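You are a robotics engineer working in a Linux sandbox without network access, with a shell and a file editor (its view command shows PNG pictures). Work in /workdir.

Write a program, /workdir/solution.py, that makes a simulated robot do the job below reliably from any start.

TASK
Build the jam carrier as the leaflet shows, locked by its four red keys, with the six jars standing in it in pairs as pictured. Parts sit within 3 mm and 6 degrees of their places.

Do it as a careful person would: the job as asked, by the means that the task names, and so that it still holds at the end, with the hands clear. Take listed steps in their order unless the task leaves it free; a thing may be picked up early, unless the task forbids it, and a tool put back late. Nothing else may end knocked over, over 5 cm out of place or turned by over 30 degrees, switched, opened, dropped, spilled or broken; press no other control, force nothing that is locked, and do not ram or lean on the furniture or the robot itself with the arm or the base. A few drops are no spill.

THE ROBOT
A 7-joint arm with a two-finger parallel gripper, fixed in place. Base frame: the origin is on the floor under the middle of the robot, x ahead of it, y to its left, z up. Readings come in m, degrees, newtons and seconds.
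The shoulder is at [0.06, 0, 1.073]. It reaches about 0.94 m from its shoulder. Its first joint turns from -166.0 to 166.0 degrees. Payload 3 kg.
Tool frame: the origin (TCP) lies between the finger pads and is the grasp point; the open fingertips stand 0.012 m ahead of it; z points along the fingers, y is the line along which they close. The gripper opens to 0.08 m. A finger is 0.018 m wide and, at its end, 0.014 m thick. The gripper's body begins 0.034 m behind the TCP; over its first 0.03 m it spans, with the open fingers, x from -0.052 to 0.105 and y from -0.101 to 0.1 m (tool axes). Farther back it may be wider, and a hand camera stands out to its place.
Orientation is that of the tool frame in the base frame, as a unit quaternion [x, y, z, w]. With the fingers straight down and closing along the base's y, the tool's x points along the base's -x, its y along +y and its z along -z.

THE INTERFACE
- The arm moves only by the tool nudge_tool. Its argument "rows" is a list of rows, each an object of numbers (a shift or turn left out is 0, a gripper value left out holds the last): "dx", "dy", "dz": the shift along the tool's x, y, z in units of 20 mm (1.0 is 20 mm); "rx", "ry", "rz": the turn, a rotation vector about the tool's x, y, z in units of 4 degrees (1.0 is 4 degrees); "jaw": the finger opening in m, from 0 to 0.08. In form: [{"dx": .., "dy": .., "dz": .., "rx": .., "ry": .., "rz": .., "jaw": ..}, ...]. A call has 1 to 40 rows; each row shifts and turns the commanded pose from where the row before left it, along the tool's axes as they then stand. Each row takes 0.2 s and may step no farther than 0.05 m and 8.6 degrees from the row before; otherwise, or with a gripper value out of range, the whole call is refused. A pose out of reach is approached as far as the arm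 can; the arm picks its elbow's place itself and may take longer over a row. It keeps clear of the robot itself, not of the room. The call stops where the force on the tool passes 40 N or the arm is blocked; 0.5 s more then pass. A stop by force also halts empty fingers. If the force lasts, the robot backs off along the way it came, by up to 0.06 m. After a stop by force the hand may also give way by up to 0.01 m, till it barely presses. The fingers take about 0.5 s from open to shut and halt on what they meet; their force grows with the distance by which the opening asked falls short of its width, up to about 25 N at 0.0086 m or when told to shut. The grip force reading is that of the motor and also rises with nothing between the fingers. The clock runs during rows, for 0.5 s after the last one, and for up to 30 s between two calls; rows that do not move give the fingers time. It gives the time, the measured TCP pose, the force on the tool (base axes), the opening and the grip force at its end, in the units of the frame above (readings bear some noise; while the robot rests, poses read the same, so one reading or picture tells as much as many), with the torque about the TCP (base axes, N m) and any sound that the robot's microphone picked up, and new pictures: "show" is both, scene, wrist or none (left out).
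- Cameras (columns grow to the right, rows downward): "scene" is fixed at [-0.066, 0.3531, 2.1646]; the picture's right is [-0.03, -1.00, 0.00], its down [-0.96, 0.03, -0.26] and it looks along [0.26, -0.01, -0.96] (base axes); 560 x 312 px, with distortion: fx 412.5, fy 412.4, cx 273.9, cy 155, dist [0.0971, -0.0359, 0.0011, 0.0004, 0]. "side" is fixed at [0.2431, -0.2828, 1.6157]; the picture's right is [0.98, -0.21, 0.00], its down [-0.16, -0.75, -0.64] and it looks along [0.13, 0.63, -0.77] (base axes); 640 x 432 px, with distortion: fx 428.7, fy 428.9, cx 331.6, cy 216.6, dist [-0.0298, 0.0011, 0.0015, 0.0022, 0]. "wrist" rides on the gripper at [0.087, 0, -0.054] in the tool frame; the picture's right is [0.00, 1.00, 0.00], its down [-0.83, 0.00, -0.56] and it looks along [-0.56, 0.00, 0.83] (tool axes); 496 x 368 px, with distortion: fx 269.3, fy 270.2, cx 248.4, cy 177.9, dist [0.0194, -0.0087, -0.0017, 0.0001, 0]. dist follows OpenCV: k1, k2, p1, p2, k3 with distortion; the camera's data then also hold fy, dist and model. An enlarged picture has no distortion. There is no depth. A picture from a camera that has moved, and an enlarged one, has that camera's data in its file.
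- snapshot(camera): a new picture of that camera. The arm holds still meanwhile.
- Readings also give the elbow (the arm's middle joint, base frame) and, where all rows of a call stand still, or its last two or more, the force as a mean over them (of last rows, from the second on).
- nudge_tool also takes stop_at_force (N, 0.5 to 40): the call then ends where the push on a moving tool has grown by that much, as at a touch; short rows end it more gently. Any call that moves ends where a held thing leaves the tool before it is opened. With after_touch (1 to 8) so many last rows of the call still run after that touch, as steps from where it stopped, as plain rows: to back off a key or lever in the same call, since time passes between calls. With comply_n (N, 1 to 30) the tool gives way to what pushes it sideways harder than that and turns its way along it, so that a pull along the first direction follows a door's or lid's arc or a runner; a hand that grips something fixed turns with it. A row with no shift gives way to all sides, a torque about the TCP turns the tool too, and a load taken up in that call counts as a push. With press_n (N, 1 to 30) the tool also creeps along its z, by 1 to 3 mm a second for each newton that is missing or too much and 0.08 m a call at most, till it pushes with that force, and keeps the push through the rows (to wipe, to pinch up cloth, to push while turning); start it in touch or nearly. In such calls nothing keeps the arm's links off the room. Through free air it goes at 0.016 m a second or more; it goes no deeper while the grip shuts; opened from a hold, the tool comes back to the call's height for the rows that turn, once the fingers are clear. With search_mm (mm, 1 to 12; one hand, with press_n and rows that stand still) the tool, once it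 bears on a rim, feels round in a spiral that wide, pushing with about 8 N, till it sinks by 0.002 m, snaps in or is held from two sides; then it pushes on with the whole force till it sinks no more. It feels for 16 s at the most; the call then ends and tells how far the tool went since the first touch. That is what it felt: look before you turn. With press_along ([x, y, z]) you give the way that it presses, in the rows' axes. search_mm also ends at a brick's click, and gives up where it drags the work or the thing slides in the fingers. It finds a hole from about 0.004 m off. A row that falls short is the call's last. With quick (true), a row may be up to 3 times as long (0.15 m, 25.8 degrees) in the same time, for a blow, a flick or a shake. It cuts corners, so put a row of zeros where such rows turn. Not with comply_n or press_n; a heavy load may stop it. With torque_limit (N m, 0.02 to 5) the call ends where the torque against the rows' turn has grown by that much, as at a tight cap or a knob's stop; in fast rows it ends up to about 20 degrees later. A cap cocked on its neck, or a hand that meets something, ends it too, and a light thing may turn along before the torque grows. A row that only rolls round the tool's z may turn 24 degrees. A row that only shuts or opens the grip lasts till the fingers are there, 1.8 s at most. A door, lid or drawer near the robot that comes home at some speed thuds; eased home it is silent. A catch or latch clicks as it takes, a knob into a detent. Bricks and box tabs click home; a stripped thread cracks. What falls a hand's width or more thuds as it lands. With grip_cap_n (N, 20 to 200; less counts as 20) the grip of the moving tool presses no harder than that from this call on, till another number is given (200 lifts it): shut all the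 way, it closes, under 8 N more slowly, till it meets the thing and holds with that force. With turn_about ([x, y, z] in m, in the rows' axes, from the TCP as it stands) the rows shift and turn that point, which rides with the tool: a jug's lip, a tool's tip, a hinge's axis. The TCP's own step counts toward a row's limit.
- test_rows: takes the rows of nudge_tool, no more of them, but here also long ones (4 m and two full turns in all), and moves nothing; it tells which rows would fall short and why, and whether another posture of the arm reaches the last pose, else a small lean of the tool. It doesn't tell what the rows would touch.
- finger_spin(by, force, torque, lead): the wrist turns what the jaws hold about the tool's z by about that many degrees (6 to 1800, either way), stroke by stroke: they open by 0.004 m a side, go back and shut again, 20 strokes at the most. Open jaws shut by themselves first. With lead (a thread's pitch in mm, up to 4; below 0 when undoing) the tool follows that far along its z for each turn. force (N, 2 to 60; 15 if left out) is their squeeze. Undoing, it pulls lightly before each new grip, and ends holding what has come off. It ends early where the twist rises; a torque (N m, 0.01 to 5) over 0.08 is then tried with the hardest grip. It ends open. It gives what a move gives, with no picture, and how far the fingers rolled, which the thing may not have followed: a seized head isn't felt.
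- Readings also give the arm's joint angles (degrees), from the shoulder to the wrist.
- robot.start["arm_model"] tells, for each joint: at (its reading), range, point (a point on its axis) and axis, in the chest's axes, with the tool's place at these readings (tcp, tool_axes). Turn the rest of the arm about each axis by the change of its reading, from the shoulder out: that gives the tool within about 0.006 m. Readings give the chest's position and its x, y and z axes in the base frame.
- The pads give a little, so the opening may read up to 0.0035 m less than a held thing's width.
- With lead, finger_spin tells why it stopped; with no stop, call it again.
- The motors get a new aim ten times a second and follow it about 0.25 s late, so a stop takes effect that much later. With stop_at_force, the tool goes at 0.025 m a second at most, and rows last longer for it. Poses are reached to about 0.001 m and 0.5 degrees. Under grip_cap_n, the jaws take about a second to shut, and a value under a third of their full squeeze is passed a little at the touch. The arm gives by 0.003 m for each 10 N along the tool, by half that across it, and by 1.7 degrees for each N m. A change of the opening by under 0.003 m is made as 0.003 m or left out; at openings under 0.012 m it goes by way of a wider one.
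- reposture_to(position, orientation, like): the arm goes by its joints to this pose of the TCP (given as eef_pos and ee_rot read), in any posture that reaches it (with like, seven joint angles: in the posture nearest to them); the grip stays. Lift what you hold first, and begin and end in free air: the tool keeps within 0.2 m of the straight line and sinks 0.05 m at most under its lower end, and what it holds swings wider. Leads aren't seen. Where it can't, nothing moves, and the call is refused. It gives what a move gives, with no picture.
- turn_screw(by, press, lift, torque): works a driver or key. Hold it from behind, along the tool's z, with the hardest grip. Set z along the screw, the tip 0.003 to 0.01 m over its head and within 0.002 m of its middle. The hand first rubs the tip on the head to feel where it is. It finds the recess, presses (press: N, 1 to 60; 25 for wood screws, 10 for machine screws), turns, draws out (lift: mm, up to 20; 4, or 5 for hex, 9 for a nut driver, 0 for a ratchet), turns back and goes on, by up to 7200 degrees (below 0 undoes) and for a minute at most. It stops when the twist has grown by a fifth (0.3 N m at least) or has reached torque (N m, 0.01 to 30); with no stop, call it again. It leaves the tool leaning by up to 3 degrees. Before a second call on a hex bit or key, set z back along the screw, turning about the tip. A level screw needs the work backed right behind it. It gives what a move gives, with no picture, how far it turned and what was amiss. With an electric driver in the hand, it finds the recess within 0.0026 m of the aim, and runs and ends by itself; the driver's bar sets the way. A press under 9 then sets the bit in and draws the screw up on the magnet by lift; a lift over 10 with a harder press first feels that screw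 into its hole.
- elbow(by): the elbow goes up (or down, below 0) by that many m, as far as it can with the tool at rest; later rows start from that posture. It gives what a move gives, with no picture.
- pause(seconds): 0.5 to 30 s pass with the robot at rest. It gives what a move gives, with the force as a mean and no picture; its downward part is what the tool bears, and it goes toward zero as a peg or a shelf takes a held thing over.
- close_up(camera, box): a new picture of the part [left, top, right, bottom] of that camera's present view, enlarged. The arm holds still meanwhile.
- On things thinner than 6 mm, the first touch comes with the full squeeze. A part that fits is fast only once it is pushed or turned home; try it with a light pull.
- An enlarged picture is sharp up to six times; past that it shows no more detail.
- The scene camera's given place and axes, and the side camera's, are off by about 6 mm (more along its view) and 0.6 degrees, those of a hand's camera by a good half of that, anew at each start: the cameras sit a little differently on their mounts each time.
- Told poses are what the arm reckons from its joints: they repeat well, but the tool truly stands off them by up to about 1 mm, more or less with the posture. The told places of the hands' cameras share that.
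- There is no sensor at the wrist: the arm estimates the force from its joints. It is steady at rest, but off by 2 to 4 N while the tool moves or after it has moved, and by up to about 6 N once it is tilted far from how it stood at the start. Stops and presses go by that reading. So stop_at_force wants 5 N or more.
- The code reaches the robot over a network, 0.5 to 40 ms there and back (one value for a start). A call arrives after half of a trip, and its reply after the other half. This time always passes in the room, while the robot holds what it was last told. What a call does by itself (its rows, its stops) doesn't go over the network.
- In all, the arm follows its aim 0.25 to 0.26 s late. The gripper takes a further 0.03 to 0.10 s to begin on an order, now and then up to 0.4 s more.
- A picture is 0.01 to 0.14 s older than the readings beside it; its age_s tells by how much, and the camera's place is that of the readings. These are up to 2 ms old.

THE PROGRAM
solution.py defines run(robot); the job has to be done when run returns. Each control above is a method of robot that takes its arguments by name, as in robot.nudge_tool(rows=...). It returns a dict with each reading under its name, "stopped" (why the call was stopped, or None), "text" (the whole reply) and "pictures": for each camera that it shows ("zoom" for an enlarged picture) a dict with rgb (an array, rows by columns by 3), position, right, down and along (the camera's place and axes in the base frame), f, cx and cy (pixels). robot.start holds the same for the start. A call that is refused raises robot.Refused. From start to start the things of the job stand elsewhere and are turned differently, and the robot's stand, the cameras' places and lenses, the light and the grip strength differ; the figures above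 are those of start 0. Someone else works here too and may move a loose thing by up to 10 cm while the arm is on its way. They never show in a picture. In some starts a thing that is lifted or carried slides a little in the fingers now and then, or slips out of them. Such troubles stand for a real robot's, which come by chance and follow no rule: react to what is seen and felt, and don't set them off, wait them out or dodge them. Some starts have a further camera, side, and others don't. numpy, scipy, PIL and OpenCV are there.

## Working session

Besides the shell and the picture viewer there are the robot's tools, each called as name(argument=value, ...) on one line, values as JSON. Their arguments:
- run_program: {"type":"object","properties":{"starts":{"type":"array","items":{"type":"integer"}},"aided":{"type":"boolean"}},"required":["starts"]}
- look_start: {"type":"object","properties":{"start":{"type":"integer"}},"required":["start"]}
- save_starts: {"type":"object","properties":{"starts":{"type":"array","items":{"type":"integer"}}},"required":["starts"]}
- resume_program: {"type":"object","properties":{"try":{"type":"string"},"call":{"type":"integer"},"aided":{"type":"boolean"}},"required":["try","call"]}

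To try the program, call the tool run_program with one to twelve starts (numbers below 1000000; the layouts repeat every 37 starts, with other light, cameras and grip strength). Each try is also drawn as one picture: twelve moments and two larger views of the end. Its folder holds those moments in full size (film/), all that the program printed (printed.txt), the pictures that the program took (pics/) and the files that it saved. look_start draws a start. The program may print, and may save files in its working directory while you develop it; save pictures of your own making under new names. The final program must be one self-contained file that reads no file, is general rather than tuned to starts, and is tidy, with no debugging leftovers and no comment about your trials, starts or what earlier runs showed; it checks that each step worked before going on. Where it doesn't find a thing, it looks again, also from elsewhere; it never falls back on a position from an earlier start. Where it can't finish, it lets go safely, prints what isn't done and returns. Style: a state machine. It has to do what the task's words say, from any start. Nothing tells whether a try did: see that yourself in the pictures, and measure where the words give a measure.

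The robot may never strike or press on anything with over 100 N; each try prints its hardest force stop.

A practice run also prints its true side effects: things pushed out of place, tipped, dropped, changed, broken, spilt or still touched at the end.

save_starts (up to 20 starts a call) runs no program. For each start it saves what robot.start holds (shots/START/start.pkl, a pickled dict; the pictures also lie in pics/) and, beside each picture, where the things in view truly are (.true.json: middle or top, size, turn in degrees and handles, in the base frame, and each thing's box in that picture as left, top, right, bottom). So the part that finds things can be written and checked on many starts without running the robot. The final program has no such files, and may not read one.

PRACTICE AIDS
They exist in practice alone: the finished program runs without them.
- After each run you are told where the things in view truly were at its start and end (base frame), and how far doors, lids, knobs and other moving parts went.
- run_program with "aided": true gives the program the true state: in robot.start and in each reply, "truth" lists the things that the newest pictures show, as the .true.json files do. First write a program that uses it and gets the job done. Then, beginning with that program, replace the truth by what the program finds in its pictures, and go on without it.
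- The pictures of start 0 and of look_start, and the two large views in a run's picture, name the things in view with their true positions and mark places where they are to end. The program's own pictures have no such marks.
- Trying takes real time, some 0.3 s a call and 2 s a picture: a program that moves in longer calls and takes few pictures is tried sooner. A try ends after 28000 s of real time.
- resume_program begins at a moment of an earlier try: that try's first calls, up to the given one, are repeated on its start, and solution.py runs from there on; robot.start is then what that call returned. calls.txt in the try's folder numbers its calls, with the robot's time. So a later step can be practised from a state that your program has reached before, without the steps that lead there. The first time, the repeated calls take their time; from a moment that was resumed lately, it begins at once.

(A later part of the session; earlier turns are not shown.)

```bash
cd /workdir && cat src/f_job.py
```

```text
# ---------------------------------------------------------------- the job

PATIENCE, MOST_TRIES = 8, 20
LIFT = 35.0
SLIDES = ('drag', *BAR_SHOVES)
AROUND = np.vstack([np.eye(3), -np.eye(3)])
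SIDEWAYS = ((-40, -65, -15, -95, -125), (40, 65, 15, 95, 125))


class Job:
    """The state machine. Each state is a method that returns the next state, or None at the end."""

    def __init__(self, robot):
        self.robot, self.arm = robot, Arm(robot)
        self.world = World(self.arm.kinematics.shoulder[2] - 333)
        self.planner = Planner(self.world, self.arm.kinematics)
        self.steps = leaflet_steps()
        self.may_drag = True
        self.move = self.held = self.last_look = None
        self.troubles, self.lost, self.tries = [], [], 0

    def run(self, state):
        while state:
            try:
                state = state()
            except Trouble as trouble:
                self.troubles.append(trouble)
                state = self.recover if len(self.troubles) < PATIENCE + 3 else self.give_up

    # ------------------------------------------------------------ moving

    @property
    def carried(self):
        return None if self.held is None else self.move.thing

    def go(self, *poses, **how):
        if not self.arm.move(*poses, **how):
            raise Trouble(f'the hand did not get through: {self.arm.stopped}')

    def travel(self, goal, onward):
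        """Goes to a pose by a clear way, ready to go on to another."""
        arm = self.arm
        load = self.carried and (self.carried.shape, self.held)
        route = self.planner.route(arm.aim, arm.joints, goal, onward, max(arm.gap, arm.jaw), self.world.obstacles(self.carried), load)
        if route is None:
            raise Trouble('there is no clear way for the arm')
        if not arm.follow(route, goal):
            raise Trouble(f'the arm was stopped on its way: {arm.stopped}')

    def holding(self, T):
        """The tool's pose that brings the held part to a pose in the carrier."""
        return self.world.floor.pose @ T @ inv(self.held)

    def destination(self):
        return self.world.floor.pose @ self.move.entry if self.move.step else self.move.entry

    def in_carrier(self):
        """The held part's pose in the carrier."""
        return inv(self.world.floor.pose) @ self.arm.tool @ self.held

    def put(self, T, up=0.0, **how):
        self.go(self.holding(shifted(T, up * Z)), **how)

    def push(self, T, speed=15):
        """Moves the held part toward a pose in the carrier until it is there or meets something."""
        self.arm.move(self.holding(T), speed=speed, feel=8, free=False)
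        self.check_grip()

    def wiggle(self, start, end, swings, strokes):
        """Feeds the held part slowly from one pose to another while swinging it, so that it finds a narrow opening.

        After trouble it swings wider.
        """
        wider = 1 + min(len(self.troubles), 2) / 2
        swings = itertools.cycle([wider * sense * swing for swing in swings for sense in (1, -1)])
        self.put(start, speed=25, free=False)
        poses = [shifted(between(start, end, (k + 1) / (strokes + 1)), next(swings)) for k in range(strokes)] + [end]
        self.go(*map(self.holding, poses), speed=6.5, free=False)

    def check_grip(self):
        if self.arm.gap < self.move.width / 2:
            raise Trouble(f'the {self.move.thing.kind.name} is not in the fingers')

    # ------------------------------------------------------------ looking

    def outward(self, azimuth, reach):
        return np.r_[self.arm.kinematics.shoulder[:2], self.world.table] + reach * level(azimuth)

    def look_at(self, target, distance, turns, elevations=(56, 68), points=None, thing=None):
        """A picture of a place, from the direction that shows the thing best; turn 0 looks away from the robot."""
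        ahead = heading(target - self.arm.kinematics.shoulder)
        tool = self.planner.view(target, distance, [ahead + turn for turn in turns], elevations, thing)
        if tool is None:
            return []
        self.travel(tool, tool)
        if not self.carried and self.arm.gap < 75:
            self.arm.open(80)
        return [self.arm.picture(points)]

    def look_round(self, target, distance, **how):
        return [picture for turns in SIDEWAYS for picture in self.look_at(target, distance, turns, **how)]

    def look_over_table(self, distance=530, turn=0):
        """Pictures of the whole table, and the middle of what they show."""
        scene = self.robot.start['pictures']['scene']
        eye, along = np.array(scene['position']) * 1000, np.array(scene['along'])
        ahead = heading(eye + along * (self.world.table - eye[2]) / along[2] - self.arm.kinematics.shoulder)
        return self.outward(ahead, 600), [picture for side, reach in ((44, 580), (22, 720), (0, 560), (-22, 720), (-44, 580))
                                          for picture in self.look_at(self.outward(ahead + side, reach), distance, (turn,), (70,))]

    def sight(self, thing, pictures, loose, turn=UPRIGHT):
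        """Fits a thing that stands still, taking it to be within `loose` of where it is thought to be, or turned from there."""
        guess = thing.pose @ turn
        guess[2, 3] += thing.corners[:, 2].min() - apply(guess, thing.shape.corners)[:, 2].min()
        yaw = 0.01 if thing.sight is LID else min(np.degrees(loose / thing.shape.radius), 2 * loose)
        return Fit(thing.sight, guess, pictures, (loose, loose, 0.8, 0.3, 0.3, yaw), thing.level_frame,
                   self.world.bodies(thing), thing.kind.colour)

    def see_carrier(self, pictures, slack, but=()):
        """Finds where the carrier stands now, leaving out some kinds of parts; the slack is along it and across it."""
        world = self.world
        parts = [t for t in world.built() if t.kind not in [*JARS, HANDLE_BAR, RED_KEY, *but]]
        guess = shift(*world.floor.pose[:2, 3], world.table) @ spin(Z, heading(world.floor.pose[:3, 0]))
        fit = Fit(Group([(t.shape, t.seat) for t in parts]), guess, pictures, (*slack, 0.7, 0.1, 0.1, slack[1] / 2),
                  guess, world.bodies(*parts))
        if fit.support < 0.3:
            raise Trouble('the carrier is not where it was', world.floor)
        world.place_carrier(fit.pose)

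    def see_bar(self, pictures):
        """Finds how the bar hangs in the carrier, level or tipped in one end; tells whether it is there."""
        bar = self.world.bar
        hole = self.world.floor.pose @ shift(np.copysign(95, apply(bar.seat, BAR.middle)[0]), 0, 136)
        fits = [Fit(BAR, bar.pose, pictures, (along, 1, 1, 0.5, tilt, 0.5), frame, self.world.bodies(bar), HANDLE_BAR.colour)
                for along, tilt, frame in ((3, 0.5, None), (25, 0.5, None), (12, 5, hole))]
        fit = max(fits, key=lambda f: f.support - 0.02 * fits.index(f))
        if fit.support > 0.45:
            self.world.note(bar, fit.pose)
        return fit.support > 0.45

    def see_held(self, picture):
        """Finds how the part sits in the fingers, where it can shift and pivot; tells whether it is seen there."""
        thing, tool = self.move.thing, self.arm.tool
        fits = []
        for shifts, pivot in ((1, 1), (5, 6), (12, 20)):
            if not fits or fits[-1].support < 0.65:
                fits.append(Fit(thing.sight, tool @ self.held, [picture], (shifts, 0.2, shifts, 0.2, pivot, 0.2), tool,
                                self.world.bodies(thing), None if thing.kind in JARS else thing.kind.colour))
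        fit = max(fits, key=lambda f: f.support - 0.1 * fits.index(f))
        if fit.support > 0.42:
            self.held, thing.pose = inv(tool) @ fit.pose, fit.pose
        return fit.support > 0.42

    def observe(self, *places, slack=(1.5, 1.5)):
        """Measures the held part and the carrier in one picture that shows the part and these points of the carrier."""
        self.check_grip()
        part = apply(self.in_carrier(), self.move.thing.shape.corners)
        picture = self.arm.picture(apply(self.world.floor.pose, np.vstack([part, *places])))
        if not self.see_held(picture):
            raise Trouble(f'the {self.move.thing.kind.name} is not to be seen in the fingers')
        self.see_carrier([picture], slack)
        return picture

    def miss(self, T, points=None):
        """How far the held part, or these points of it, are off a pose in the carrier."""
        points = self.move.thing.shape.corners if points is None else points
        return np.linalg.norm(apply(self.in_carrier(), points) - apply(T, points), axis=1).max()

    def expect(self, T, within, points=None):
        if self.miss(T, points) > within:
            raise Trouble(f'the {self.move.thing.kind.name} does not go in')

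    def watch(self, pictures):
        """Checks that the loose things in view are where they were."""
        for thing in self.planner.movable():
            seen = np.concatenate([[]] + [picture.coloured(thing.sight, thing.pose, thing.kind.colour, self.world.bodies(thing))
                                          for picture in pictures])
            if len(seen) > 25 and seen.mean() < 0.25 and thing.sight is not JAR:
                raise Trouble(f'the {thing.kind.name} is not where it was', thing)

    def study(self, thing):
        """Finds from close by how a thing stands or lies."""
        world, middle, size = self.world, thing.middle, thing.shape.radius
        block = world.of(KEY_BLOCK)[0].pose
        for x in BLOCK_HOLES if thing.kind is RED_KEY and middle[2] < world.table + 28 else ():
            if np.linalg.norm((apply(block, (x, 0, 0)) - middle)[:2]) < 14:
                thing.pose = block @ shift(x, 0, 4)
                return
        pictures = self.look_round(middle, 230 + size, elevations=(48, 58, 70), points=middle + (size + 10) * AROUND, thing=thing)
        hints = [thing.pose @ turn for turn in (UPRIGHT, thing.kind.double) if turn is not None]
        T = recognise(thing.kind, pictures, world.known(thing), np.r_[middle[:2], world.table], 25, True, hints) if pictures else None
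        if T is not None:
            thing.pose = T

    # ------------------------------------------------------------ states: finding and fetching

    def survey(self):
        """Looks over the table, calibrates the hand camera and finds everything."""
        world, arm = self.world, self.arm
        world.things.clear()
        again = len(self.troubles)
        middle, pictures = self.look_over_table(530 - 25 * (again % 3), 25 * ((again + 1) % 3 - 1))
        arm.grey = table_grey(pictures)
        for picture in pictures:
            picture.grey, picture.camera = arm.grey, picture.tool @ CAMERA
        floor = recognise(CARRIER_FLOOR, pictures, [], middle, 650)
        if floor is None:
            raise Trouble('the floor is not to be seen')
        for turn, elevation in ((-70, 66), (0, 60), (70, 66)):
            pictures += self.look_at(floor[:3, 3], 400, (turn, 0.7 * turn), (elevation, 76))
        arm.mount, floor = calibrate(pictures, floor)
        world.table = middle[2] = floor[2, 3]
        for picture in pictures:
            picture.camera = picture.tool @ arm.mount
        world.add(CARRIER_FLOOR, floor)
        for kind in KINDS:
            while len(world.of(kind)) < kind.count:
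                behind = self.outward(heading(middle - arm.kinematics.shoulder), 870)
                T = recognise(kind, pictures, world.known(), *((behind, 300) if kind is STANDING_LEAFLET else (middle, 650)))
                if T is None:
                    raise Trouble(f'the {kind.name} is not to be seen')
                world.add(kind, T)
        for key in world.of(RED_KEY):
            self.study(key)
        world.outline = ConvexHull(np.vstack([t.corners[:, :2] for t in world.things])).equations
        self.troubles.clear()
        return self.choose

    def due(self):
        """The next step. The bar's steps go by where it is, so that it is taken up again if it shifts."""
        listed = self.steps[0] if self.steps else None
        if listed and listed.method != 'pin_bar':
            return listed
        if self.world.bar.seat is None:
            return THREAD_BAR
        if self.world.ends_passed() < 2:
            return PUSH_BAR
        off = abs(apply(self.world.bar.seat, BAR.middle)[0])
        return CENTRE_BAR if off > (3 if listed else 1) + 0.2 * self.tries else listed

    def choose(self):
        self.tries += 1
        if self.tries > MOST_TRIES:
            self.troubles.append(Trouble('moving things about leads nowhere'))
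        if len(self.troubles) >= PATIENCE or self.tries > MOST_TRIES:
            return self.give_up
        step = self.due()
        if step is None:
            return self.inspect
        self.move = self.planner.next_move(step, self.may_drag)
        if self.move is None:
            self.lost += [t for t in self.world.of(step.kind) if t.seat is None]
            raise Trouble(f'no way is found to bring the {step.kind.name} to its place')
        thing = self.move.thing
        self.world.note(thing, thing.pose @ thing.kind.turns[self.move.hold.pick.number])
        return self.locate

    def locate(self):
        """Comes down over the thing, looking twice on the way. A plate, which is then seen edge on, is first seen from the side."""
        arm, hold, thing = self.arm, self.move.hold, self.move.thing
        before, pictures = hold.pose @ shift(0, 0, -hold.pick.back), []
        if thing.kind in PLATES and thing.stance == 0:
            across = heading(thing.pose[:3, 1]) - heading(thing.middle - arm.kinematics.shoulder)
            turns = sorted((wrap(across + side + turn) for side in (0, 180) for turn in (0, 25, -25)), key=abs)
            pictures = self.look_at(thing.middle, 270, turns, (60, 72), thing.corners, thing)
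        arm.jaw = hold.width + hold.room
        self.travel(shifted(thing.pose @ before, HOVER * Z), thing.pose @ hold.pose)
        self.watch([arm.picture()])
        for height, loose in ((35, 5), (25, 1.5)):
            pictures.append(arm.picture(np.vstack([thing.corners + d for d in 2 * loose * AROUND])))
            fit = self.sight(thing, pictures, loose)
            other = fit if thing.kind.double is None else self.sight(thing, pictures, loose, thing.kind.double)
            if other.support > max(fit.support + 0.1, 0.55):
                thing.pose = other.pose
                raise Trouble(f'the {thing.kind.name} is turned another way than it seemed')
            if fit.latest < 0.35:
                raise Trouble(f'the {thing.kind.name} is not where it was', thing)
            thing.pose = fit.pose
            self.go(shifted(thing.pose @ before, height * Z), speed=4 * height)
        return self.rake if self.move.method == 'rake' else self.grip

    def rake(self):
        """Presses the shut fingers on a thing and draws it over the table; it is then looked for anew."""
        arm, move, thing = self.arm, self.move, self.move.thing
< truncated lines 287-445 >
... speed=12, free=False)
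        self.wiggle(shifted(flush, 21 * Z), shifted(flush, 16.5 * Z - 1.5 * outward), [1.2 * Y], 6)
        self.push(shifted(seat, 4 * Z - 4.5 * outward))
        self.expect(shifted(seat, 4 * Z - 4.5 * outward), 3)
        return self.release

    def lower_in(self, narrows):
        """Lowers the held part to its entry, wiggling it through each narrow: the height, and the ways to swing."""
        move = self.move
        seat = apply(move.seat, move.thing.shape.corners)
        self.observe(seat)
        self.put(move.seat, narrows[0][0] + 12, speed=70)
        self.observe(seat)
        for height, swings in narrows:
            self.wiggle(shifted(move.seat, (height + 1) * Z), shifted(move.seat, (height - 4.5) * Z), swings, 4 + 2 * len(swings))
        self.push(move.entry)
        self.observe(seat, slack=(0.4, 0.4))
        self.expect(move.entry, 4)
        return self.release

    def hang_side(self):
        self.observe(apply(self.move.seat, SIDE.corners))
        self.put(self.move.seat, 55, speed=100)
        return self.lower_in([(23, [1.2 * X, 1.1 * Y])])

    def set_divider(self):
        return self.lower_in([(6, [1.1 * Y, 1.1 * X])])

    def cross_divider(self):
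        return self.lower_in([(46, [1.3 * Y]), (18, [1.1 * X])])

    def stand_jar(self):
        """Lowers a jar into its cell. The short dividers can swivel, so it feels its way past them and sets them square."""
        seat = self.move.seat
        cell = apply(seat, box(-45, 45, -45, 45, 0, 46).corners)
        self.observe(cell)
        self.put(seat, 56, speed=80)
        self.observe(cell)
        for aside in (0, 3, -3):
            self.put(shifted(seat, aside * X), 45, speed=25, free=False)
            self.push(shifted(seat, aside * X + 4 * Z), speed=25)
            if self.miss(shifted(seat, aside * X + 4 * Z)) < 5:
                break
        self.expect(shifted(seat, aside * X + 4 * Z), 5)
        strokes = [shifted(seat, x * X + 4 * Z) for x in (2, -2, 0) if abs(seat[0, 3] + x) < 62]
        self.go(*map(self.holding, strokes), speed=10, free=False)
        self.push(seat)
        self.expect(seat, 4)
        return self.release

    def thread_bar(self):
        """Feeds the bar through the first end until it lies balanced there."""
        move = self.move
        hole = apply(move.seat, box(-8, 8, -25, 25, -15, 31).corners)
        for up in (25, 0):
            self.put(move.entry, up, speed=80)
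            self.observe(hole)
        self.wiggle(move.seat @ shift(-134), move.seat @ shift(-125), [1.5 * Z], 10)
        self.push(move.seat @ shift(-110))
        self.observe(hole, slack=(4, 1.5))
        self.expect(move.seat @ shift(-110), 5)
        self.push(move.seat @ shift(2), speed=25)
        self.expect(move.seat @ shift(2), 4)
        return self.release

    def push_bar(self):
        """Feeds the bar on through the second end, feeling ever wider for the hole, or else takes it back to where it balances."""
        seat = self.move.seat
        self.put(seat @ shift(min((inv(seat) @ self.in_carrier())[0, 3] + 5, -46)), speed=15, free=False)
        for swings in ([2 * Z], [4 * Z], [4 * Z + 1.5 * Y, 4 * Z - 1.5 * Y]):
            self.put(seat @ shift(-46), speed=25, free=False)
            self.observe(apply(seat, box(85, 105, -25, 25, -15, 31).corners), slack=(3, 1.5))
            self.wiggle(seat @ shift(-39), seat @ shift(-28), swings, 12)
            self.push(seat @ shift(3.5))
            if self.miss(seat @ shift(3.5)) < 4:
                return self.rock_bar(self.holding(seat), seat[:3, 0])
        self.put(seat @ shift(-93), speed=25, free=False)
        raise Trouble('the bar does not go through', self.move.thing)

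    def centre_bar(self):
        off = apply(self.move.thing.seat, BAR.middle)[0]
        return self.rock_bar(shifted(self.arm.aim, -off * self.world.floor.pose[:3, 0]), np.sign(off) * X)

    def rock_bar(self, tool, side):
        """Brings the bar to rest from one side with a few strokes to and fro, which leave both ends upright."""
        for swing in (-2, 1.3, 0):
            self.go(shifted(tool, swing * self.world.floor.pose[:3, :3] @ side), speed=10, free=False)
        return self.release

    def pin_bar(self):
        """Sets a key into the bar's hole and draws the bar to the middle with it."""
        world, seat, bar = self.world, self.move.seat, self.world.bar
        hole = apply(seat, box(-22, 22, -25, 25, 4, 35).corners)
        for up in (48, 28):
            self.put(shifted(seat, 5 * unit(seat[:3, 3] * (1, 1, 0))), up, speed=2 * up)
            picture = self.observe(hole, slack=(0.3, 1))
            fit = Fit(BAR, bar.pose, [picture], (1.2, 0.5, 1.5, 0.3, 0.1, 0.2), None, world.bodies(bar), HANDLE_BAR.colour)
            bar.pose, bar.seat = fit.pose, inv(world.floor.pose) @ fit.pose
        goal = pose(seat[:3, :3], min(apply(bar.seat, [(-108.5, 0, -4), (108.5, 0, -4)]),
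                                      key=lambda point: np.linalg.norm(point - seat[:3, 3])))
        self.wiggle(shifted(goal, 21 * Z), shifted(goal, 14.5 * Z), [1.2 * Y, 1.3 * X], 12)
        self.push(shifted(goal, 11 * Z))
        self.expect(shifted(goal, 11 * Z), 3)
        self.push(shifted(seat, 3 * Z))
        self.expect(shifted(seat, 3 * Z), 2.5)
        return self.release

    # ------------------------------------------------------------ states: checking and mending

    def let_go(self, room=5):
        arm, thing = self.arm, self.move.thing
        self.world.note(thing, arm.tool @ self.held)
        self.held = None
        arm.open(self.move.width + min(room, self.move.hold.room))

    def release(self):
        self.let_go(5 if self.move.step else 10)
        return self.withdraw

    def withdraw(self):
        arm = self.arm
        if self.move.hold.drop.back:
            self.go(arm.aim @ shift(0, 0, -self.move.hold.drop.back), speed=20)
        self.go(shifted(arm.aim, 25 * Z), speed=40)
        self.last_look = arm.picture(np.vstack([self.move.thing.corners + 20 * d for d in AROUND]))
        self.go(shifted(arm.aim, (HOVER - 25) * Z - arm.aim[:3, 2] * (8, 8, 0)))
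        return self.verify

    def verify(self):
        """Looks whether the thing has stayed where it was put."""
        world, move, thing = self.world, self.move, self.move.thing
        if move.step is None and thing is not world.floor:
            thing.pose = move.entry
            if thing.stance:
                self.study(thing)
            fit = self.sight(thing, [self.last_look], 1 if thing.stance else 3)
            if fit.support < 0.35:
                raise Trouble(f'the {thing.kind.name} has not stayed where it was put', thing)
            thing.pose = fit.pose
            return self.choose
        self.may_drag = False
        if move.step:
            world.note(thing, world.floor.pose @ move.seat)
        pictures = self.look_round(thing.middle, 300, thing=thing)
        self.see_carrier(pictures + [self.last_look], (6, 3), but=[CARRIER_END])
        if move.step and thing is not world.bar:
            fit = self.measure(thing, move.seat, pictures + [self.last_look] * (thing.kind is not CARRIER_END or not pictures))
            thing.pose = fit.pose
            if not self.seated(thing, move.seat, fit, move.step.within):
                raise Trouble(f'the {thing.kind.name} is not in its place', thing if fit.support < 0.35 else None)
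            self.count_in(move)
        if world.bar.seat is not None and not self.see_bar(pictures):
            raise Trouble('the bar is not in its place', world.bar)
        self.troubles.clear()
        self.watch(pictures)
        return self.choose

    def count_in(self, move):
        """Notes that a step is done."""
        move.thing.seat = move.seat
        self.world.place_carrier(self.world.floor.pose)
        self.steps.remove(move.step)
        self.troubles, self.tries = [], 0

    def measure(self, thing, seat, pictures):
        """Fits a part at or above its seat."""
        fits = []
        for up, loose in ((0, 1.5), (0, 5), (15, 7)):
            if not fits or fits[-1].support < 0.55:
                turn = min(np.degrees(loose / thing.shape.radius), 1.5 * loose)
                fits.append(Fit(thing.kind.sight, self.world.floor.pose @ shifted(seat, up * Z), pictures,
                                (loose, loose, loose, turn, turn, 0.01 if thing.kind in JARS else turn), None,
                                self.world.bodies(thing), thing.kind.colour))
        return max(fits, key=lambda f: f.support - 0.1 * fits.index(f))

    def seated(self, thing, seat, fit, within, least=0.35):
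        middle = shift(*thing.shape.middle)
        off = six_of(inv(self.world.floor.pose @ seat @ middle) @ fit.pose @ middle)
        return fit.support > least and np.hypot(*off[:2]) < within and -5 < off[2] < 3 and np.linalg.norm(off[3:]) < 2 * within

    def inspect(self):
        """Looks at the finished carrier from both sides and tells what is amiss."""
        world = self.world
        middle = apply(world.floor.pose, (0, 0, 80))
        ahead = heading(middle - self.arm.kinematics.shoulder)
        pictures = []
        for side in (-125, -55, 55, 125):
            turn = heading(world.floor.pose[:3, 0]) + side - ahead
            pictures += self.look_at(middle, 340, (turn, turn - 15, turn + 15), (50, 62, 74, 86))
        self.see_carrier(pictures, (4, 3), but=[CARRIER_END])
        if self.see_bar(pictures) and self.due():
            return self.choose
        for thing in world.built():
            fit = self.measure(thing, thing.seat, pictures)
            if fit.seen > 30 and not self.seated(thing, thing.seat, fit, 5, 0.25):
                print(f'The {thing.kind.name} does not look as if it is in its place.')
        return None

    def back_off(self):
        """Draws the hand out of where it is, with the part if it still has it."""
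        arm, move = self.arm, self.move
        if self.carried and arm.gap < move.width / 2:
            self.lost.append(self.carried)
            self.let_go()
        elif self.carried and move.method in SLIDES:
            self.let_go()
        elif self.carried and move.step:
            back = (move.entry[:3, 3] - move.seat[:3, 3]) * (1, 1, 0)
            way = (move.entry[:3, 3] - self.in_carrier()[:3, 3]) @ unit(back)
            if 0 < way < np.linalg.norm(back) + 10 and arm.tool[2, 3] < self.holding(move.entry)[2, 3] + 10:
                arm.move(shifted(arm.tool, way * self.world.floor.pose[:3, :3] @ unit(back)), speed=25, free=False)
        elif not self.carried and move and arm.jaw == 0:
            arm.open(max(arm.gap + 6, move.width + move.hold.room))
        if move and not self.carried and move.hold.pick.back and apart(arm.tool, move.thing.pose @ move.hold.pose)[0] < 30:
            arm.move(arm.tool @ shift(0, 0, -move.hold.pick.back), speed=25, free=False)
        rise = np.clip(self.world.table + 230 - arm.tool[2, 3], 30, HOVER)
        arm.move(shifted(arm.tool, 25 * Z), speed=30, free=False)
        arm.move(shifted(arm.tool, (rise - 25) * Z - arm.tool[:3, 2] * (8, 8, 0)), speed=100)

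    def recover(self):
        if self.troubles[-1].lost:
            self.lost.append(self.troubles[-1].lost)
        if self.move and self.move.method == 'pin_bar' and self.carried and self.arm.gap > 8:
            self.lost.append(self.world.bar)
        self.back_off()
        return self.resume

    def resume(self):
        """Takes up the job again where it can; a part that keeps giving trouble is put down to be taken anew."""
        if self.world.outline is None:
            return self.survey
        outdated = self.carried and self.move.step and self.move.step is not self.due()
        if outdated or self.carried and (len(self.troubles) % 3 == 0 or len(self.troubles) >= PATIENCE):
            return self.put_away
        if self.lost:
            return self.search
        self.see_carrier(self.look_round(self.world.floor.middle, 340), (8, 5))
        return self.carry if self.carried else self.choose

    def put_away(self):
        move = self.planner.park(self.carried, [Hold(0, inv(self.held), self.move.width, self.move.hold.room)])
        if move is None:
            raise Trouble(f'there is no place to put the {self.carried.kind.name} down')
        self.move = move
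        return self.bring

    def search(self):
        """Looks for a thing that has been moved or has fallen: first near where it was, then all over the table."""
        world, move, thing = self.world, self.move, self.lost[0]
        place = np.r_[thing.middle[:2], world.table]
        distance = 400 - 45 * (len(self.troubles) % 3)
        pictures = self.look_round(place, distance, elevations=(58, 72)) + self.look_at(place, distance, (0, 30, -30), (80,))
        self.lost = [t for t in self.lost if t is not thing]
        if thing is world.bar and thing.seat is not None and self.see_bar(pictures):
            return self.resume
        if move and move.step in self.steps and move.thing is thing:
            fit = self.measure(thing, move.seat, pictures)
            if fit.support > 0.55 and fit.seen > 20 and self.seated(thing, move.seat, fit, move.step.within):
                self.count_in(move)
                return self.resume
        kind, known = thing.kind, world.known(*world.built()) if thing is world.floor else world.known(thing)
        if thing is world.floor and all(side.seat is not None for side in world.of(CARRIER_SIDE)):
            kind = LOADED_CARRIER
        T = recognise(kind, pictures, known, place, 200, fallen=True) if pictures else None
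        if T is None:
            middle, more = self.look_over_table()
            T = recognise(kind, pictures + more, known, middle, 650, fallen=True)
        if T is None:
            raise Trouble(f'the {thing.kind.name} is not to be found', thing)
        if thing is world.floor:
            world.place_carrier(min((T @ turn for turn in BOTH_WAYS), key=lambda found: apart(found, thing.pose)[1]))
            self.may_drag = world.built() == [thing]
        else:
            thing.pose, thing.seat = T, None
            self.study(thing)
            world.note(thing, thing.pose)
        self.watch(pictures)
        return self.resume

    def give_up(self):
        """Sets down what is in the hand, lifts the hand and tells what is left to do."""
        arm = self.arm
        if self.carried:
            arm.move(shifted(arm.tool, (self.world.table - arm.tool[2, 3]) * Z), speed=25, feel=8, free=False)
            self.let_go(10)
        self.back_off()
        left = [step.kind.name for step in self.steps]
        if len(left) > 2 or self.due() in (THREAD_BAR, PUSH_BAR, CENTRE_BAR):
            left.append(HANDLE_BAR.name)
        print(f'Stopped because {self.troubles[-1]}. Not done:', ', '.join(left) or 'the last look')
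        return None


def run(robot):
    job = Job(robot)
    job.run(job.survey)
```

```bash
cd /workdir && sed -n 285,447p src/f_job.py
```

```text
        """Presses the shut fingers on a thing and draws it over the table; it is then looked for anew."""
        arm, move, thing = self.arm, self.move, self.move.thing
        goal = thing.pose @ move.hold.pose
        self.go(goal @ shift(0, 0, -move.hold.pick.back), goal, speed=40)
        arm.move(shifted(goal, -12 * Z), speed=12, feel=6, free=False)
        arm.wipe((apply(move.entry, thing.shape.middle) - thing.middle) * (1, 1, 0), 8)
        self.go(shifted(arm.aim, 25 * Z), speed=40)
        self.go(shifted(arm.aim, (HOVER - 25) * Z))
        thing.pose = move.entry
        self.lost.append(thing)
        return self.search

    def grip(self):
        arm, move, thing = self.arm, self.move, self.move.thing
        goal = thing.pose @ move.hold.pose
        if move.hold.pick.back:
            self.go(goal @ shift(0, 0, -move.hold.pick.back), speed=50)
        if thing.corners[:, 2].max() < self.world.table + 12:
            arm.move(shifted(goal, -4 * Z), speed=15, feel=6, free=False)
            self.go(shifted(arm.tool, 0.5 * Z), free=False)
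        else:
            arm.move(goal, speed=25, feel=10)
        if apart(arm.tool, goal)[0] > 3.5:
            raise Trouble(f'the fingers met something on their way to the {thing.kind.name}', thing)
        arm.open(0)
        if abs(arm.gap - move.width + 0.7) > 1.5 + 0.06 * move.width:
            raise Trouble(f'the fingers have not got the {thing.kind.name}', thing)
        off = six_of(inv(arm.tool) @ goal) * (1, 0, 1, 0, 1, 0)
        self.held = motion(off) @ inv(move.hold.pose)
        if move.method == 'slide_on':
            seat, entry = min(move.step.goals, key=lambda goal: apart(goal[0], self.in_carrier())[1])
            if np.less(apart(seat, self.in_carrier()), (38, 15)).all():
                move.seat, move.entry = seat, entry
                return self.slide_home
        return getattr(self, move.method) if move.method in SLIDES else self.lift

    def lift(self):
        """Lifts the part, unless it is caught in something."""
        arm, thing, start = self.arm, self.move.thing, self.arm.aim
        lifted = arm.move(shifted(start, LIFT * Z), speed=25, feel=12 + 3 * len(self.troubles))
        self.check_grip()
        if not lifted:
            arm.move(start, speed=25, free=False)
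            self.let_go()
            raise Trouble(f'the {thing.kind.name} is caught', thing)
        return self.carry

    def carry(self):
        """Looks at the part in the fingers; one that has slid too far there is put down to be taken anew."""
        move = self.move
        seen = self.see_held(self.arm.picture(apply(self.arm.tool @ self.held, move.thing.shape.corners)))
        room = self.world.obstacles(move.thing).clearance(self.destination() @ inv(self.held), move.width)
        return self.bring if room > -1.5 and (seen or move.step is None) else self.put_away

    def bring(self):
        move = self.move
        tool = (leant(move.slot, -1) if move.slot else UPRIGHT) @ self.destination() @ inv(self.held)
        hovers = [self.destination() @ T @ inv(self.held) for T in move.step.hovers] if move.step else [shifted(tool, 45 * Z)]
        self.travel(hovers[self.arm.kinematics.solve(hovers)[1].argmax()], tool)
        return getattr(self, move.method)

    # ------------------------------------------------------------ states: placing

    def drag(self):
        """Slides the floor over the table to the site."""
        world = self.world
        to_hand = inv(world.floor.pose) @ self.arm.aim
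        self.go(*[T @ to_hand for T in self.planner.drag_path(self.move.entry)[1:]], speed=50)
        self.may_drag = False
        return self.release

    def set_down(self):
        arm, thing = self.arm, self.move.thing
        seen = self.see_held(arm.picture(apply(arm.tool @ self.held, thing.shape.corners)))
        tool = self.move.entry @ inv(self.held)
        self.go(shifted(tool, (12 if seen else 40) * Z), speed=80)
        arm.move(shifted(tool, -0.5 * Z), speed=12, feel=8, free=False)
        self.check_grip()
        return self.roll_over if thing.kind is HANDLE_BAR and abs(self.move.entry[2, 2]) < 0.5 else self.release

    def roll_over(self):
        """Tips the bar from its side onto its face, with one fingertip that follows its upper edge."""
        arm, move = self.arm, self.move
        self.let_go(24)
        start, obstacles = shifted(arm.tool, (self.world.table + 26.5 - arm.tool[2, 3]) * Z), self.world.obstacles(move.thing)
        across = unit(np.cross(Z, move.entry[:3, 0]))
        way = max(across, -across, key=lambda side: obstacles.clearance(shifted(start, 35 * side), arm.gap))
        touch = shifted(start, ((arm.gap - move.width) / 2 + 1) * way)
        self.go(start, speed=25)
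        self.go(*[shifted(touch, far * way + up * Z) for far, up in ((0, 0), (4.5, 3.6), (10, 6), (16, 6.8), (20, 6.8))], speed=12)
        edge = shift(*move.thing.middle[:2], self.world.table) @ shift(*8 * way)
        move.entry = move.thing.pose = edge @ spin(np.cross(Z, way), 90) @ inv(edge) @ move.entry
        return self.withdraw

    def slot_in(self):
        """Stands a plate in a slot of a rack and leans it most of the way to where it will rest."""
        move, slot, floor = self.move, self.move.slot, self.world.floor
        rack, depth = slot.rack, slot.rack.shape.high[2] - 8
        in_rack, pictures = inv(rack.pose) @ leant(slot, -1) @ move.entry, []
        for up in (45, depth + 10):
            self.put(inv(floor.pose) @ rack.pose @ in_rack, up, speed=2 * up)
            pictures.append(self.arm.picture())
            self.see_held(pictures[-1])
            pictures[-1].in_front.append((move.thing.shape, move.thing.pose))
            fit = self.sight(rack, pictures, 1.5)
            if fit.support > 0.4:
                rack.pose = fit.pose
        move.entry = leant(slot) @ rack.pose @ in_rack
        place, across = inv(floor.pose) @ rack.pose @ in_rack, rack.pose[:3, 1] @ floor.pose[:3, :3]
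        self.wiggle(shifted(place, (depth + 2) * Z), shifted(place, (depth - 4.5) * Z), [1.2 * across, 2.4 * across], 12)
        self.push(place)
        self.see_held(self.arm.picture())
        self.expect(place, 6, move.thing.shape.corners[apply(in_rack, move.thing.shape.corners)[:, 2] < 12])
        self.go(leant(slot, 0.7) @ shifted(self.arm.tool, 0.5 * Z), speed=15, free=False)
        return self.release

    def slide_on(self):
        """Stands an end on the table before the tenon and takes it anew as it stands."""
        arm, move = self.arm, self.move
        self.observe(apply(move.seat, END.corners), apply(move.entry, END.corners))
        self.put(move.entry, 5, speed=60)
        self.put(move.entry, -1, speed=10, free=False)
        arm.open(move.width + 5)
        self.go(arm.tool)
        arm.open(0)
        return self.slide_home

    def slide_home(self):
        """Slides an end over the table onto the tenon."""
        arm, move, floor = self.arm, self.move, self.world.floor
        outward = unit(move.entry[:3, 3] - move.seat[:3, 3])
        near = apply(move.seat, END.corners[END.corners[:, 2] < 30]), apply(move.entry, END.corners)
        standing = self.in_carrier()
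        self.held = inv(arm.tool) @ floor.pose @ shift(*standing[:2, 3]) @ spin(Z, heading(standing[:3, 0]))
        height = arm.tool[2, 3] - 0.3

        def slide(out, **how):
            now = self.in_carrier()
            goal = shift(*(move.seat[:3, 3] + out * outward)) @ spin(Z, heading(move.seat[:3, 0]) - heading(now[:3, 0]))
            tool = floor.pose @ goal @ shift(*-now[:2, 3]) @ inv(floor.pose) @ arm.tool
            arm.move(shifted(tool, (height - tool[2, 3]) * Z), free=False, speed=20, **how)

        self.observe(*near)
        slide(40)
        for out, within in ((24, 6), (-4, 3.5)):
            slide(out, feel=8)
            self.observe(*near, slack=(5, 1.5))
            self.expect(shifted(move.seat, max(out, 0) * outward), within, [(-24, 0, 18), (24, 0, 18)])
        return self.release

    def drop_key(self):
        """Slides a key down the end's face into the tenon; pushing it against that face also closes the joint."""
        seat = self.move.seat
        outward = unit(seat[:3, 3] * (1, 1, 0))
        hole = apply(seat, box(-20, 20, -28, 28, 10, 20).corners)
        tipped = pose(None, seat[:3, 3]) @ spin(np.cross(Z, outward), 2) @ pose(seat[:3, :3])
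        for up in (45, 27):
            self.put(shifted(tipped, 4 * outward), up, speed=2 * up)
            self.observe(hole, slack=(0.3, 1.5))
        flush = shifted(tipped, -3 * outward)
        self.put(flush, 22.5, speed=12, free=False)
        self.wiggle(shifted(flush, 21 * Z), shifted(flush, 16.5 * Z - 1.5 * outward), [1.2 * Y], 6)
        self.push(shifted(seat, 4 * Z - 4.5 * outward))
```

```bash
cd /workdir && cat src/d_world.py
```

```text
# ---------------------------------------------------------------- the things

UPRIGHT = np.eye(4)
BOTH_WAYS = (UPRIGHT, spin(Z, 180))


def grasp(x, z, lean=0.0, back=0.0):
    """The tool's pose on a part, closing along the part's y. A positive lean lifts the camera."""
    return shift(x, 0, z) @ DOWN @ spin(Y, lean) @ shift(0, 0, -back)


def tip_depth(lean):
    """How far the fingertips reach below the TCP."""
    return 9 * np.sin(np.radians(abs(lean))) + 12 * np.cos(np.radians(lean))


def resting(shape, turn):
    """The pose of a shape that lies on the table, turned so."""
    return shifted(turn, -apply(turn, shape.corners)[:, 2].min() * Z)


# A way for the hand to a part: the number of the part's pose, and how much of the way runs along the fingers, not upright.
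Access = collections.namedtuple('Access', 'number back', defaults=(0, 0))
# A grasp with its cost, the width of what it grips and how much wider the fingers open. The planner adds `pick` and `drop`.
Hold = collections.namedtuple('Hold', 'cost pose width room pick drop', defaults=(14, Access(), Access()))
Slot = collections.namedtuple('Slot', 'rack y width lean', defaults=[0])


class Kind:
    """A sort of thing: how it looks, the grasps that build it in and the hand's span round it.

    `rests` are the ways it can be put down, the handiest first; `regrips` are further grasps to turn it from one to another.
    `double` is a turn after which it looks nearly the same.
    """

    def __init__(self, name, shape, colour, count=1, grasps=(), regrips=(), rests=(), period=180, sight=None, span=(0, 0),
                 double=None):
        self.name, self.shape, self.colour, self.count, self.sight = name, shape, colour, count, sight or shape
        self.grasps, self.regrips, self.period, self.double = list(grasps), list(regrips), period, double
        self.rests = [UPRIGHT] + [resting(shape, turn) for turn in rests]
        self.reach = np.array([(x, y, 0) for x in (-1, 0, 1) for y in (-1, 0, 1)]) * np.r_[span, 0]
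        self.turns = [spin(Z, a) for a in range(0, 360, max(period, 10))]


ON_EDGE, ON_FACE, ON_HEAD = spin(Y, 90), spin(X, 90), spin(X, 180)
KEY_GRASPS = [Hold(cost, grasp(x, z, lean), 16) for cost, x, z, lean in (
    (0, -5, 35, 0), (0.3, -6, 35, -20), (0.5, -8, 38, -41), (0.5, -10, 38, -38), (1, -10.5, 38, -42), (1, 0, 41, 0),
    (1, 3, 35, 25), (1.5, 8, 37, 45), (1, -10, 33, -60), (1, -8, 30, -75), (1.5, -7, 30, -90), (2, 10, 33, 60), (2, 7, 30, 90))]
KEY_REGRIPS = [Hold(hold.cost + 1, spin(Z, 90) @ hold.pose, 16) for hold in KEY_GRASPS + [
    Hold(cost, grasp(x, z, lean), 16) for cost, x, z, lean in ((2, -9.5, 8, -118), (3, 9.5, 7, 143), (2, 0, 8, 180))]] + [
    Hold(4 + back / 4, spin(Z, turn) @ grasp(0, 29, lean, back), 16, 10)
    for turn in (0, 90) for lean in range(-160, 181, 20) for back in (5.5, 9, 12)] + [
    Hold(6 + abs(lean) / 30, shift(0, 0, 19) @ spin(Z, turn) @ inv(ON_FACE) @ way @ grasp(0, tip_depth(lean) - 6, lean), 38)
    for turn in (0, 90) for way in BOTH_WAYS for lean in (0, 25, -25, 45, -45)]
JAR_GRASPS = [Hold(abs(lean) / 15, grasp(0, 72, lean, abs(lean) / 20), 45) for lean in (0, 8, 15, -15, 22, 30, -30, 45, -45)]
JAR_REGRIPS = [Hold(2 + abs(abs(lean) - 50) / 20, grasp(0, z, lean, 5), 52)
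               for z, lean in ((47, 45), (47, -45), (45, 60), (45, -60), (45, 75), (25, 135), (25, -135))] + [
    Hold(7, grasp(0, z, lean, 7), 52, 10) for z in (22, 42) for lean in (70, 90, 110, -70, -90, -110)]
END_GRASPS = [Hold(abs(lean) / 8, grasp(0, 152, lean), 10) for lean in (0, 10, -10, 20, -20, 30, -30, 45, -45, 60, -60)]
END_REGRIPS = [Hold(y, shift(0, y, 151.75) @ inv(ON_FACE) @ turn @ DOWN, 14.5, 3.2) for y in (8.5, 11) for turn in BOTH_WAYS]
BAR_GRASPS = [Hold(abs(lean + 18) / 10, grasp(-20, 15, lean, abs(lean) / 10), 20) for lean in (-18, -10, 0, 15, 30)]
ROLLED = shift(0, 0, 8) @ inv(ON_FACE) @ shift(0, 0, -8)
BAR_REGRIPS = [Hold(3 + abs(lean) / 10, ROLLED @ grasp(x, 16, lean, abs(lean) / 10), 16) for x in (0, 30) for lean in (0, 20, -20, 40)]


def plate(name, shape, colour, count, grasps):
    """A kind of thin plate. One that lies flat is taken by its edges, stood on end in the rack and then taken by its faces."""
    length, half, height = shape.high
    flip = shift(0, 0, height) @ ON_HEAD
    faces = [Hold(3 + 2 * abs(share) + abs(lean - 45) / 30, grasp(share * length, height - 5, lean), 2 * half)
             for share in (0, 0.3, -0.3, 0.7, -0.7) for lean in (60, 45, 30, 0, -20)]
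    edges = [Hold(4 + abs(share - 0.15) + abs(lean) / 30 + up / 5, side @ shift(0, 0, height / 2) @ inv(ON_FACE)
                  @ grasp(share * length, up - half + tip_depth(lean), lean), height, 10)
             for side in (UPRIGHT, flip @ spin(Z, 180)) for share in (0.15, -0.15, 0.6, -0.6)
             for lean in (0, 20, -20, 40, -40) for up in (-3, 1, 2)]
    return Kind(name, shape, colour, count, [Hold(cost, hold, 2 * half) for cost, hold in grasps],
                faces + [hold._replace(pose=flip @ hold.pose) for hold in faces] + edges, [ON_EDGE, ON_FACE], double=flip)


CARRIER_FLOOR = Kind('floor', FLOOR, 'wood', 1, [Hold(0, grasp(x, 20) @ turn, 48) for x in (-111, 111) for turn in BOTH_WAYS])
CARRIER_END = Kind('end', END, 'wood', 2, END_GRASPS, END_REGRIPS, [ON_FACE])
CARRIER_SIDE = plate('side', SIDE, 'green', 2, [(abs(x + 33) / 20 + abs(lean) / 8, grasp(x, 38, lean))
                                                for x in (-33, -10, 15) for lean in (0, 15, -15)])
LONG_DIVIDER = plate('long divider', LONG, 'wood', 1, [(abs(x - 22) / 4, grasp(x, 35)) for x in (20, 22, 24)])
SHORT_DIVIDER = plate('short divider', SHORT, 'wood', 2, [(0, grasp(x, 39, lean)) for x in (35, 38, 41) for lean in (38, 42, 46, 50)])
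HANDLE_BAR = Kind('bar', BAR, 'wood', 1, BAR_GRASPS, BAR_REGRIPS, [ON_FACE], span=(55, 105), double=ROLLED)
HANDLE_BAR.turns += [turn @ resting(BAR, ON_HEAD) for turn in BOTH_WAYS]
RED_KEY = Kind('key', KEY, 'red', 4, KEY_GRASPS, KEY_REGRIPS, [ON_EDGE, ON_FACE, ON_HEAD], span=(50, 50), double=spin(Z, 90))
JARS = [Kind(name + ' jar', JAR, colour, 2, JAR_GRASPS, JAR_REGRIPS, [ON_EDGE, ON_HEAD], period=1, sight=LID,
             double=shift(*2 * LID.middle) @ ON_HEAD) for name, colour in (('damson', 'purple'), ('quince', 'yellow'), ('tomato', 'red'))]
RACK_OF_ENDS = Kind('rack of the ends', END_RACK, 'brown')
RACK_OF_SIDES = Kind('rack of the sides', SIDE_RACK, 'brown')
KEY_BLOCK = Kind('key block', BLOCK, 'wood')
STANDING_LEAFLET = Kind('leaflet', LEAFLET, 'paper', period=360)
KINDS = [CARRIER_FLOOR, RACK_OF_SIDES, RACK_OF_ENDS, *JARS, KEY_BLOCK, HANDLE_BAR, STANDING_LEAFLET, RED_KEY]
RACKED = {RACK_OF_ENDS: [(CARRIER_END, 0, -25), (CARRIER_END, 0, 25)],
          RACK_OF_SIDES: [(CARRIER_SIDE, 0, 20), (CARRIER_SIDE, 0, 60), (LONG_DIVIDER, 0, -20),
                          (SHORT_DIVIDER, -71, -60), (SHORT_DIVIDER, 71, -60)]}
PLATES = (CARRIER_SIDE, LONG_DIVIDER, SHORT_DIVIDER)
SLOTS = [Slot(RACK_OF_ENDS, -25, 11), Slot(RACK_OF_ENDS, 25, 11), Slot(RACK_OF_SIDES, 60, 9), Slot(RACK_OF_SIDES, 20, 9),
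         Slot(RACK_OF_SIDES, -20, 5), Slot(RACK_OF_SIDES, -60, 5)]
LOADED_CARRIER = Kind('carrier', HUNG_SIDES, 'green')


class Thing:
    """`seat` is the pose in the carrier, once the thing is built in."""

    def __init__(self, kind, T):
        self.kind, self.shape, self.pose, self.seat = kind, kind.shape, T, None

    @property
    def middle(self):
        return apply(self.pose, self.shape.middle)

    @property
    def corners(self):
        return apply(self.pose, self.shape.corners)

    @property
    def stance(self):
        """The number of the rest that the thing is in; one more than there are if it is tilted."""
        likeness = [max(self.pose[2, :3] @ (rest @ turn)[2, :3] for turn in self.kind.turns) for rest in self.kind.rests]
        return int(np.argmax(likeness + [0.98]))

    @property
    def sight(self):
        """The part of the shape by which the thing is best seen."""
        return self.kind.sight if self.pose[2, 2] > 0.9 else self.shape

    @property
    def level_frame(self):
        """A frame at the thing's middle with z up and x along the thing."""
        along = self.pose[:3, 0] if abs(self.pose[2, 0]) < 0.7 else self.pose[:3, 2]
        return shift(*self.middle) @ spin(Z, heading(along))


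class World:
    """What is known of the things on the table."""

    def __init__(self, table):
        self.table, self.things = table, []
        self.floor = self.outline = None

    def of(self, kind):
        return [t for t in self.things if t.kind is kind]

    def built(self):
        return [t for t in self.things if t.seat is not None]

    def bodies(self, *but):
        return [(t.shape, t.pose) for t in self.things if t not in but]

    def known(self, *but):
        return [(t.shape, t.pose, t.kind.colour) for t in self.things if t not in but]

    def obstacles(self, *but):
        return Obstacles(self.bodies(*but), self.table)

    def add(self, kind, T):
        thing = Thing(kind, T)
        self.things.append(thing)
        self.things += [Thing(part, T @ shift(x, y, 8)) for part, x, y in RACKED.get(kind, ())]
        if kind is CARRIER_FLOOR:
            self.floor, thing.seat = thing, UPRIGHT
        return thing

    @property
    def bar(self):
        return self.of(HANDLE_BAR)[0]

    def note(self, thing, T):
        """Takes note of a thing's pose. The bar counts as built in wherever it hangs in an end."""
        if thing is self.floor:
            self.place_carrier(T)
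        thing.pose = T
        if thing.kind is HANDLE_BAR:
            thing.seat = inv(self.floor.pose) @ T if self.ends_passed() else None

    def ends_passed(self):
        """The number of ends that the bar passes through."""
        holes = apply(inv(self.bar.pose) @ self.floor.pose, [(-95, 0, 136), (95, 0, 136)])
        return (np.abs(holes - BAR.middle) < (121, 7, 7)).all(1).sum()

    def place_carrier(self, T):
        for thing in self.built():
            thing.pose = T @ thing.seat

    def inside(self, points, beyond=0.0):
        """How far each point is within the outline of the things as first found, widened on the sides away from the robot."""
        normals, offsets = self.outline[:, :2], self.outline[:, 2]
        return -(points[..., :2] @ normals.T + offsets - beyond * (offsets < 0)).max(-1)


def calibrate(pictures, floor):
    """The hand camera's true mount and the floor's pose: roughly from the floor's edges, then with the finger pads' too."""
    still = copy.copy(pictures[0])
    still.rgb, still.maps, still.tool, still.in_front = np.median([p.rgb for p in pictures], 0), {}, UPRIGHT, []
    slack, best = np.array([4, 4, 7, 0.4, 0.4, 0.4, 20, 20, 20, 0.01, 0.01, 10]), np.zeros(12)

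    def placed(picture, x):
        picture.camera = picture.tool @ CAMERA @ motion(x[:6])
        return UPRIGHT if picture is still else floor @ motion(x[6:])

    def misses(x):
        return np.concatenate([x / slack] + [weight * (edges.predicted(placed(edges.picture, x)) - found)
                                             for edges, found, weight in sightings])

    for used, loose in ((pictures, 5), (pictures + [still], 2)):
        sightings = []
        for picture in used:
            shape, spacing, weight = (PADS, 2.0, 3) if picture is still else (FLOOR, 4.0, 1)
            fit = Fit(shape, placed(picture, best), [picture], (loose, loose, 5, 0.3, 0.3, loose / 5))
            if fit.support > 0.4 and fit.seen > 20:
                edges = Edges(picture, shape, fit.pose, spacing=spacing).read()
                found, merit = edges.match(np.zeros(edges.count), 0.5)
                sightings.append((edges, found, np.sqrt(merit * weight)))
        for _ in range(4):
            miss, J = slopes(lambda d: misses(best + d), 12)
            best = best - np.linalg.lstsq(J, miss, rcond=None)[0]
    if len(sightings) < 5 or sightings[-1][0].picture is not still or misses(best).std() > 0.7:
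        raise Trouble('the pictures of the floor do not agree')
    return CAMERA @ motion(best[:6]), floor @ motion(best[6:])


def table_grey(pictures):
    """The colour cast of the camera, from the grey table that fills most of its view."""
    chroma = np.vstack([p.chroma()[::4, ::4].reshape(-1, 2) + p.grey for p in pictures])
    grey = np.zeros(2)
    for reach in (0.2, 0.1, 0.06):
        grey = np.median(chroma[np.linalg.norm(chroma - grey, axis=1) < reach], 0)
    return tuple(grey)


def recognise(kind, pictures, known, middle, radius, fallen=False, hints=()):
    """The likeliest pose of a thing of that kind on a patch of the table, or None; `hints` are poses worth a try."""
    def search(shape, colour, where=middle, reach=radius, least=0.45):
        rests = kind.rests if fallen or kind is RED_KEY else kind.rests[:1]
        patch, fits = Search(pictures, colour, known, where, reach), []
        for most, tumbled in [(2, False), (4, False), (8, False)] + [(4, True)] * fallen:
            if not any(fit.merit > 0.77 for fit in fits):
                guesses = [T for rest in rests for T in patch.guesses(shape, rest, 360 if rests[1:] else kind.period, most, tumbled)]
                guesses += [T @ kind.double for T in guesses if fallen and kind in JARS]
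                fits += [fit for fit in (patch.fit(shape, T, tumbled) for T in guesses) if fit.support > least / 2]
        fits += [patch.fit(shape, T, True) for T in hints]
        best = max(fits, key=lambda fit: fit.merit, default=None)
        return best.pose if best and best.merit > least else None

    if kind is RACK_OF_ENDS:
        return search(RACKED_ENDS, 'wood')
    if kind is RACK_OF_SIDES:
        plate = search(RACK_PLATE, 'brown', least=0.1)
        sides = None if plate is None else search(RACKED_SIDES, 'green', plate[:3, 3], 120, 0.3)
        return None if sides is None else min(sides, sides @ shift(0, 80) @ spin(Z, 180), key=lambda T: apart(T, plate)[0])
    return search(kind.shape, kind.colour, least=0.3 if kind in JARS else 0.45)
```

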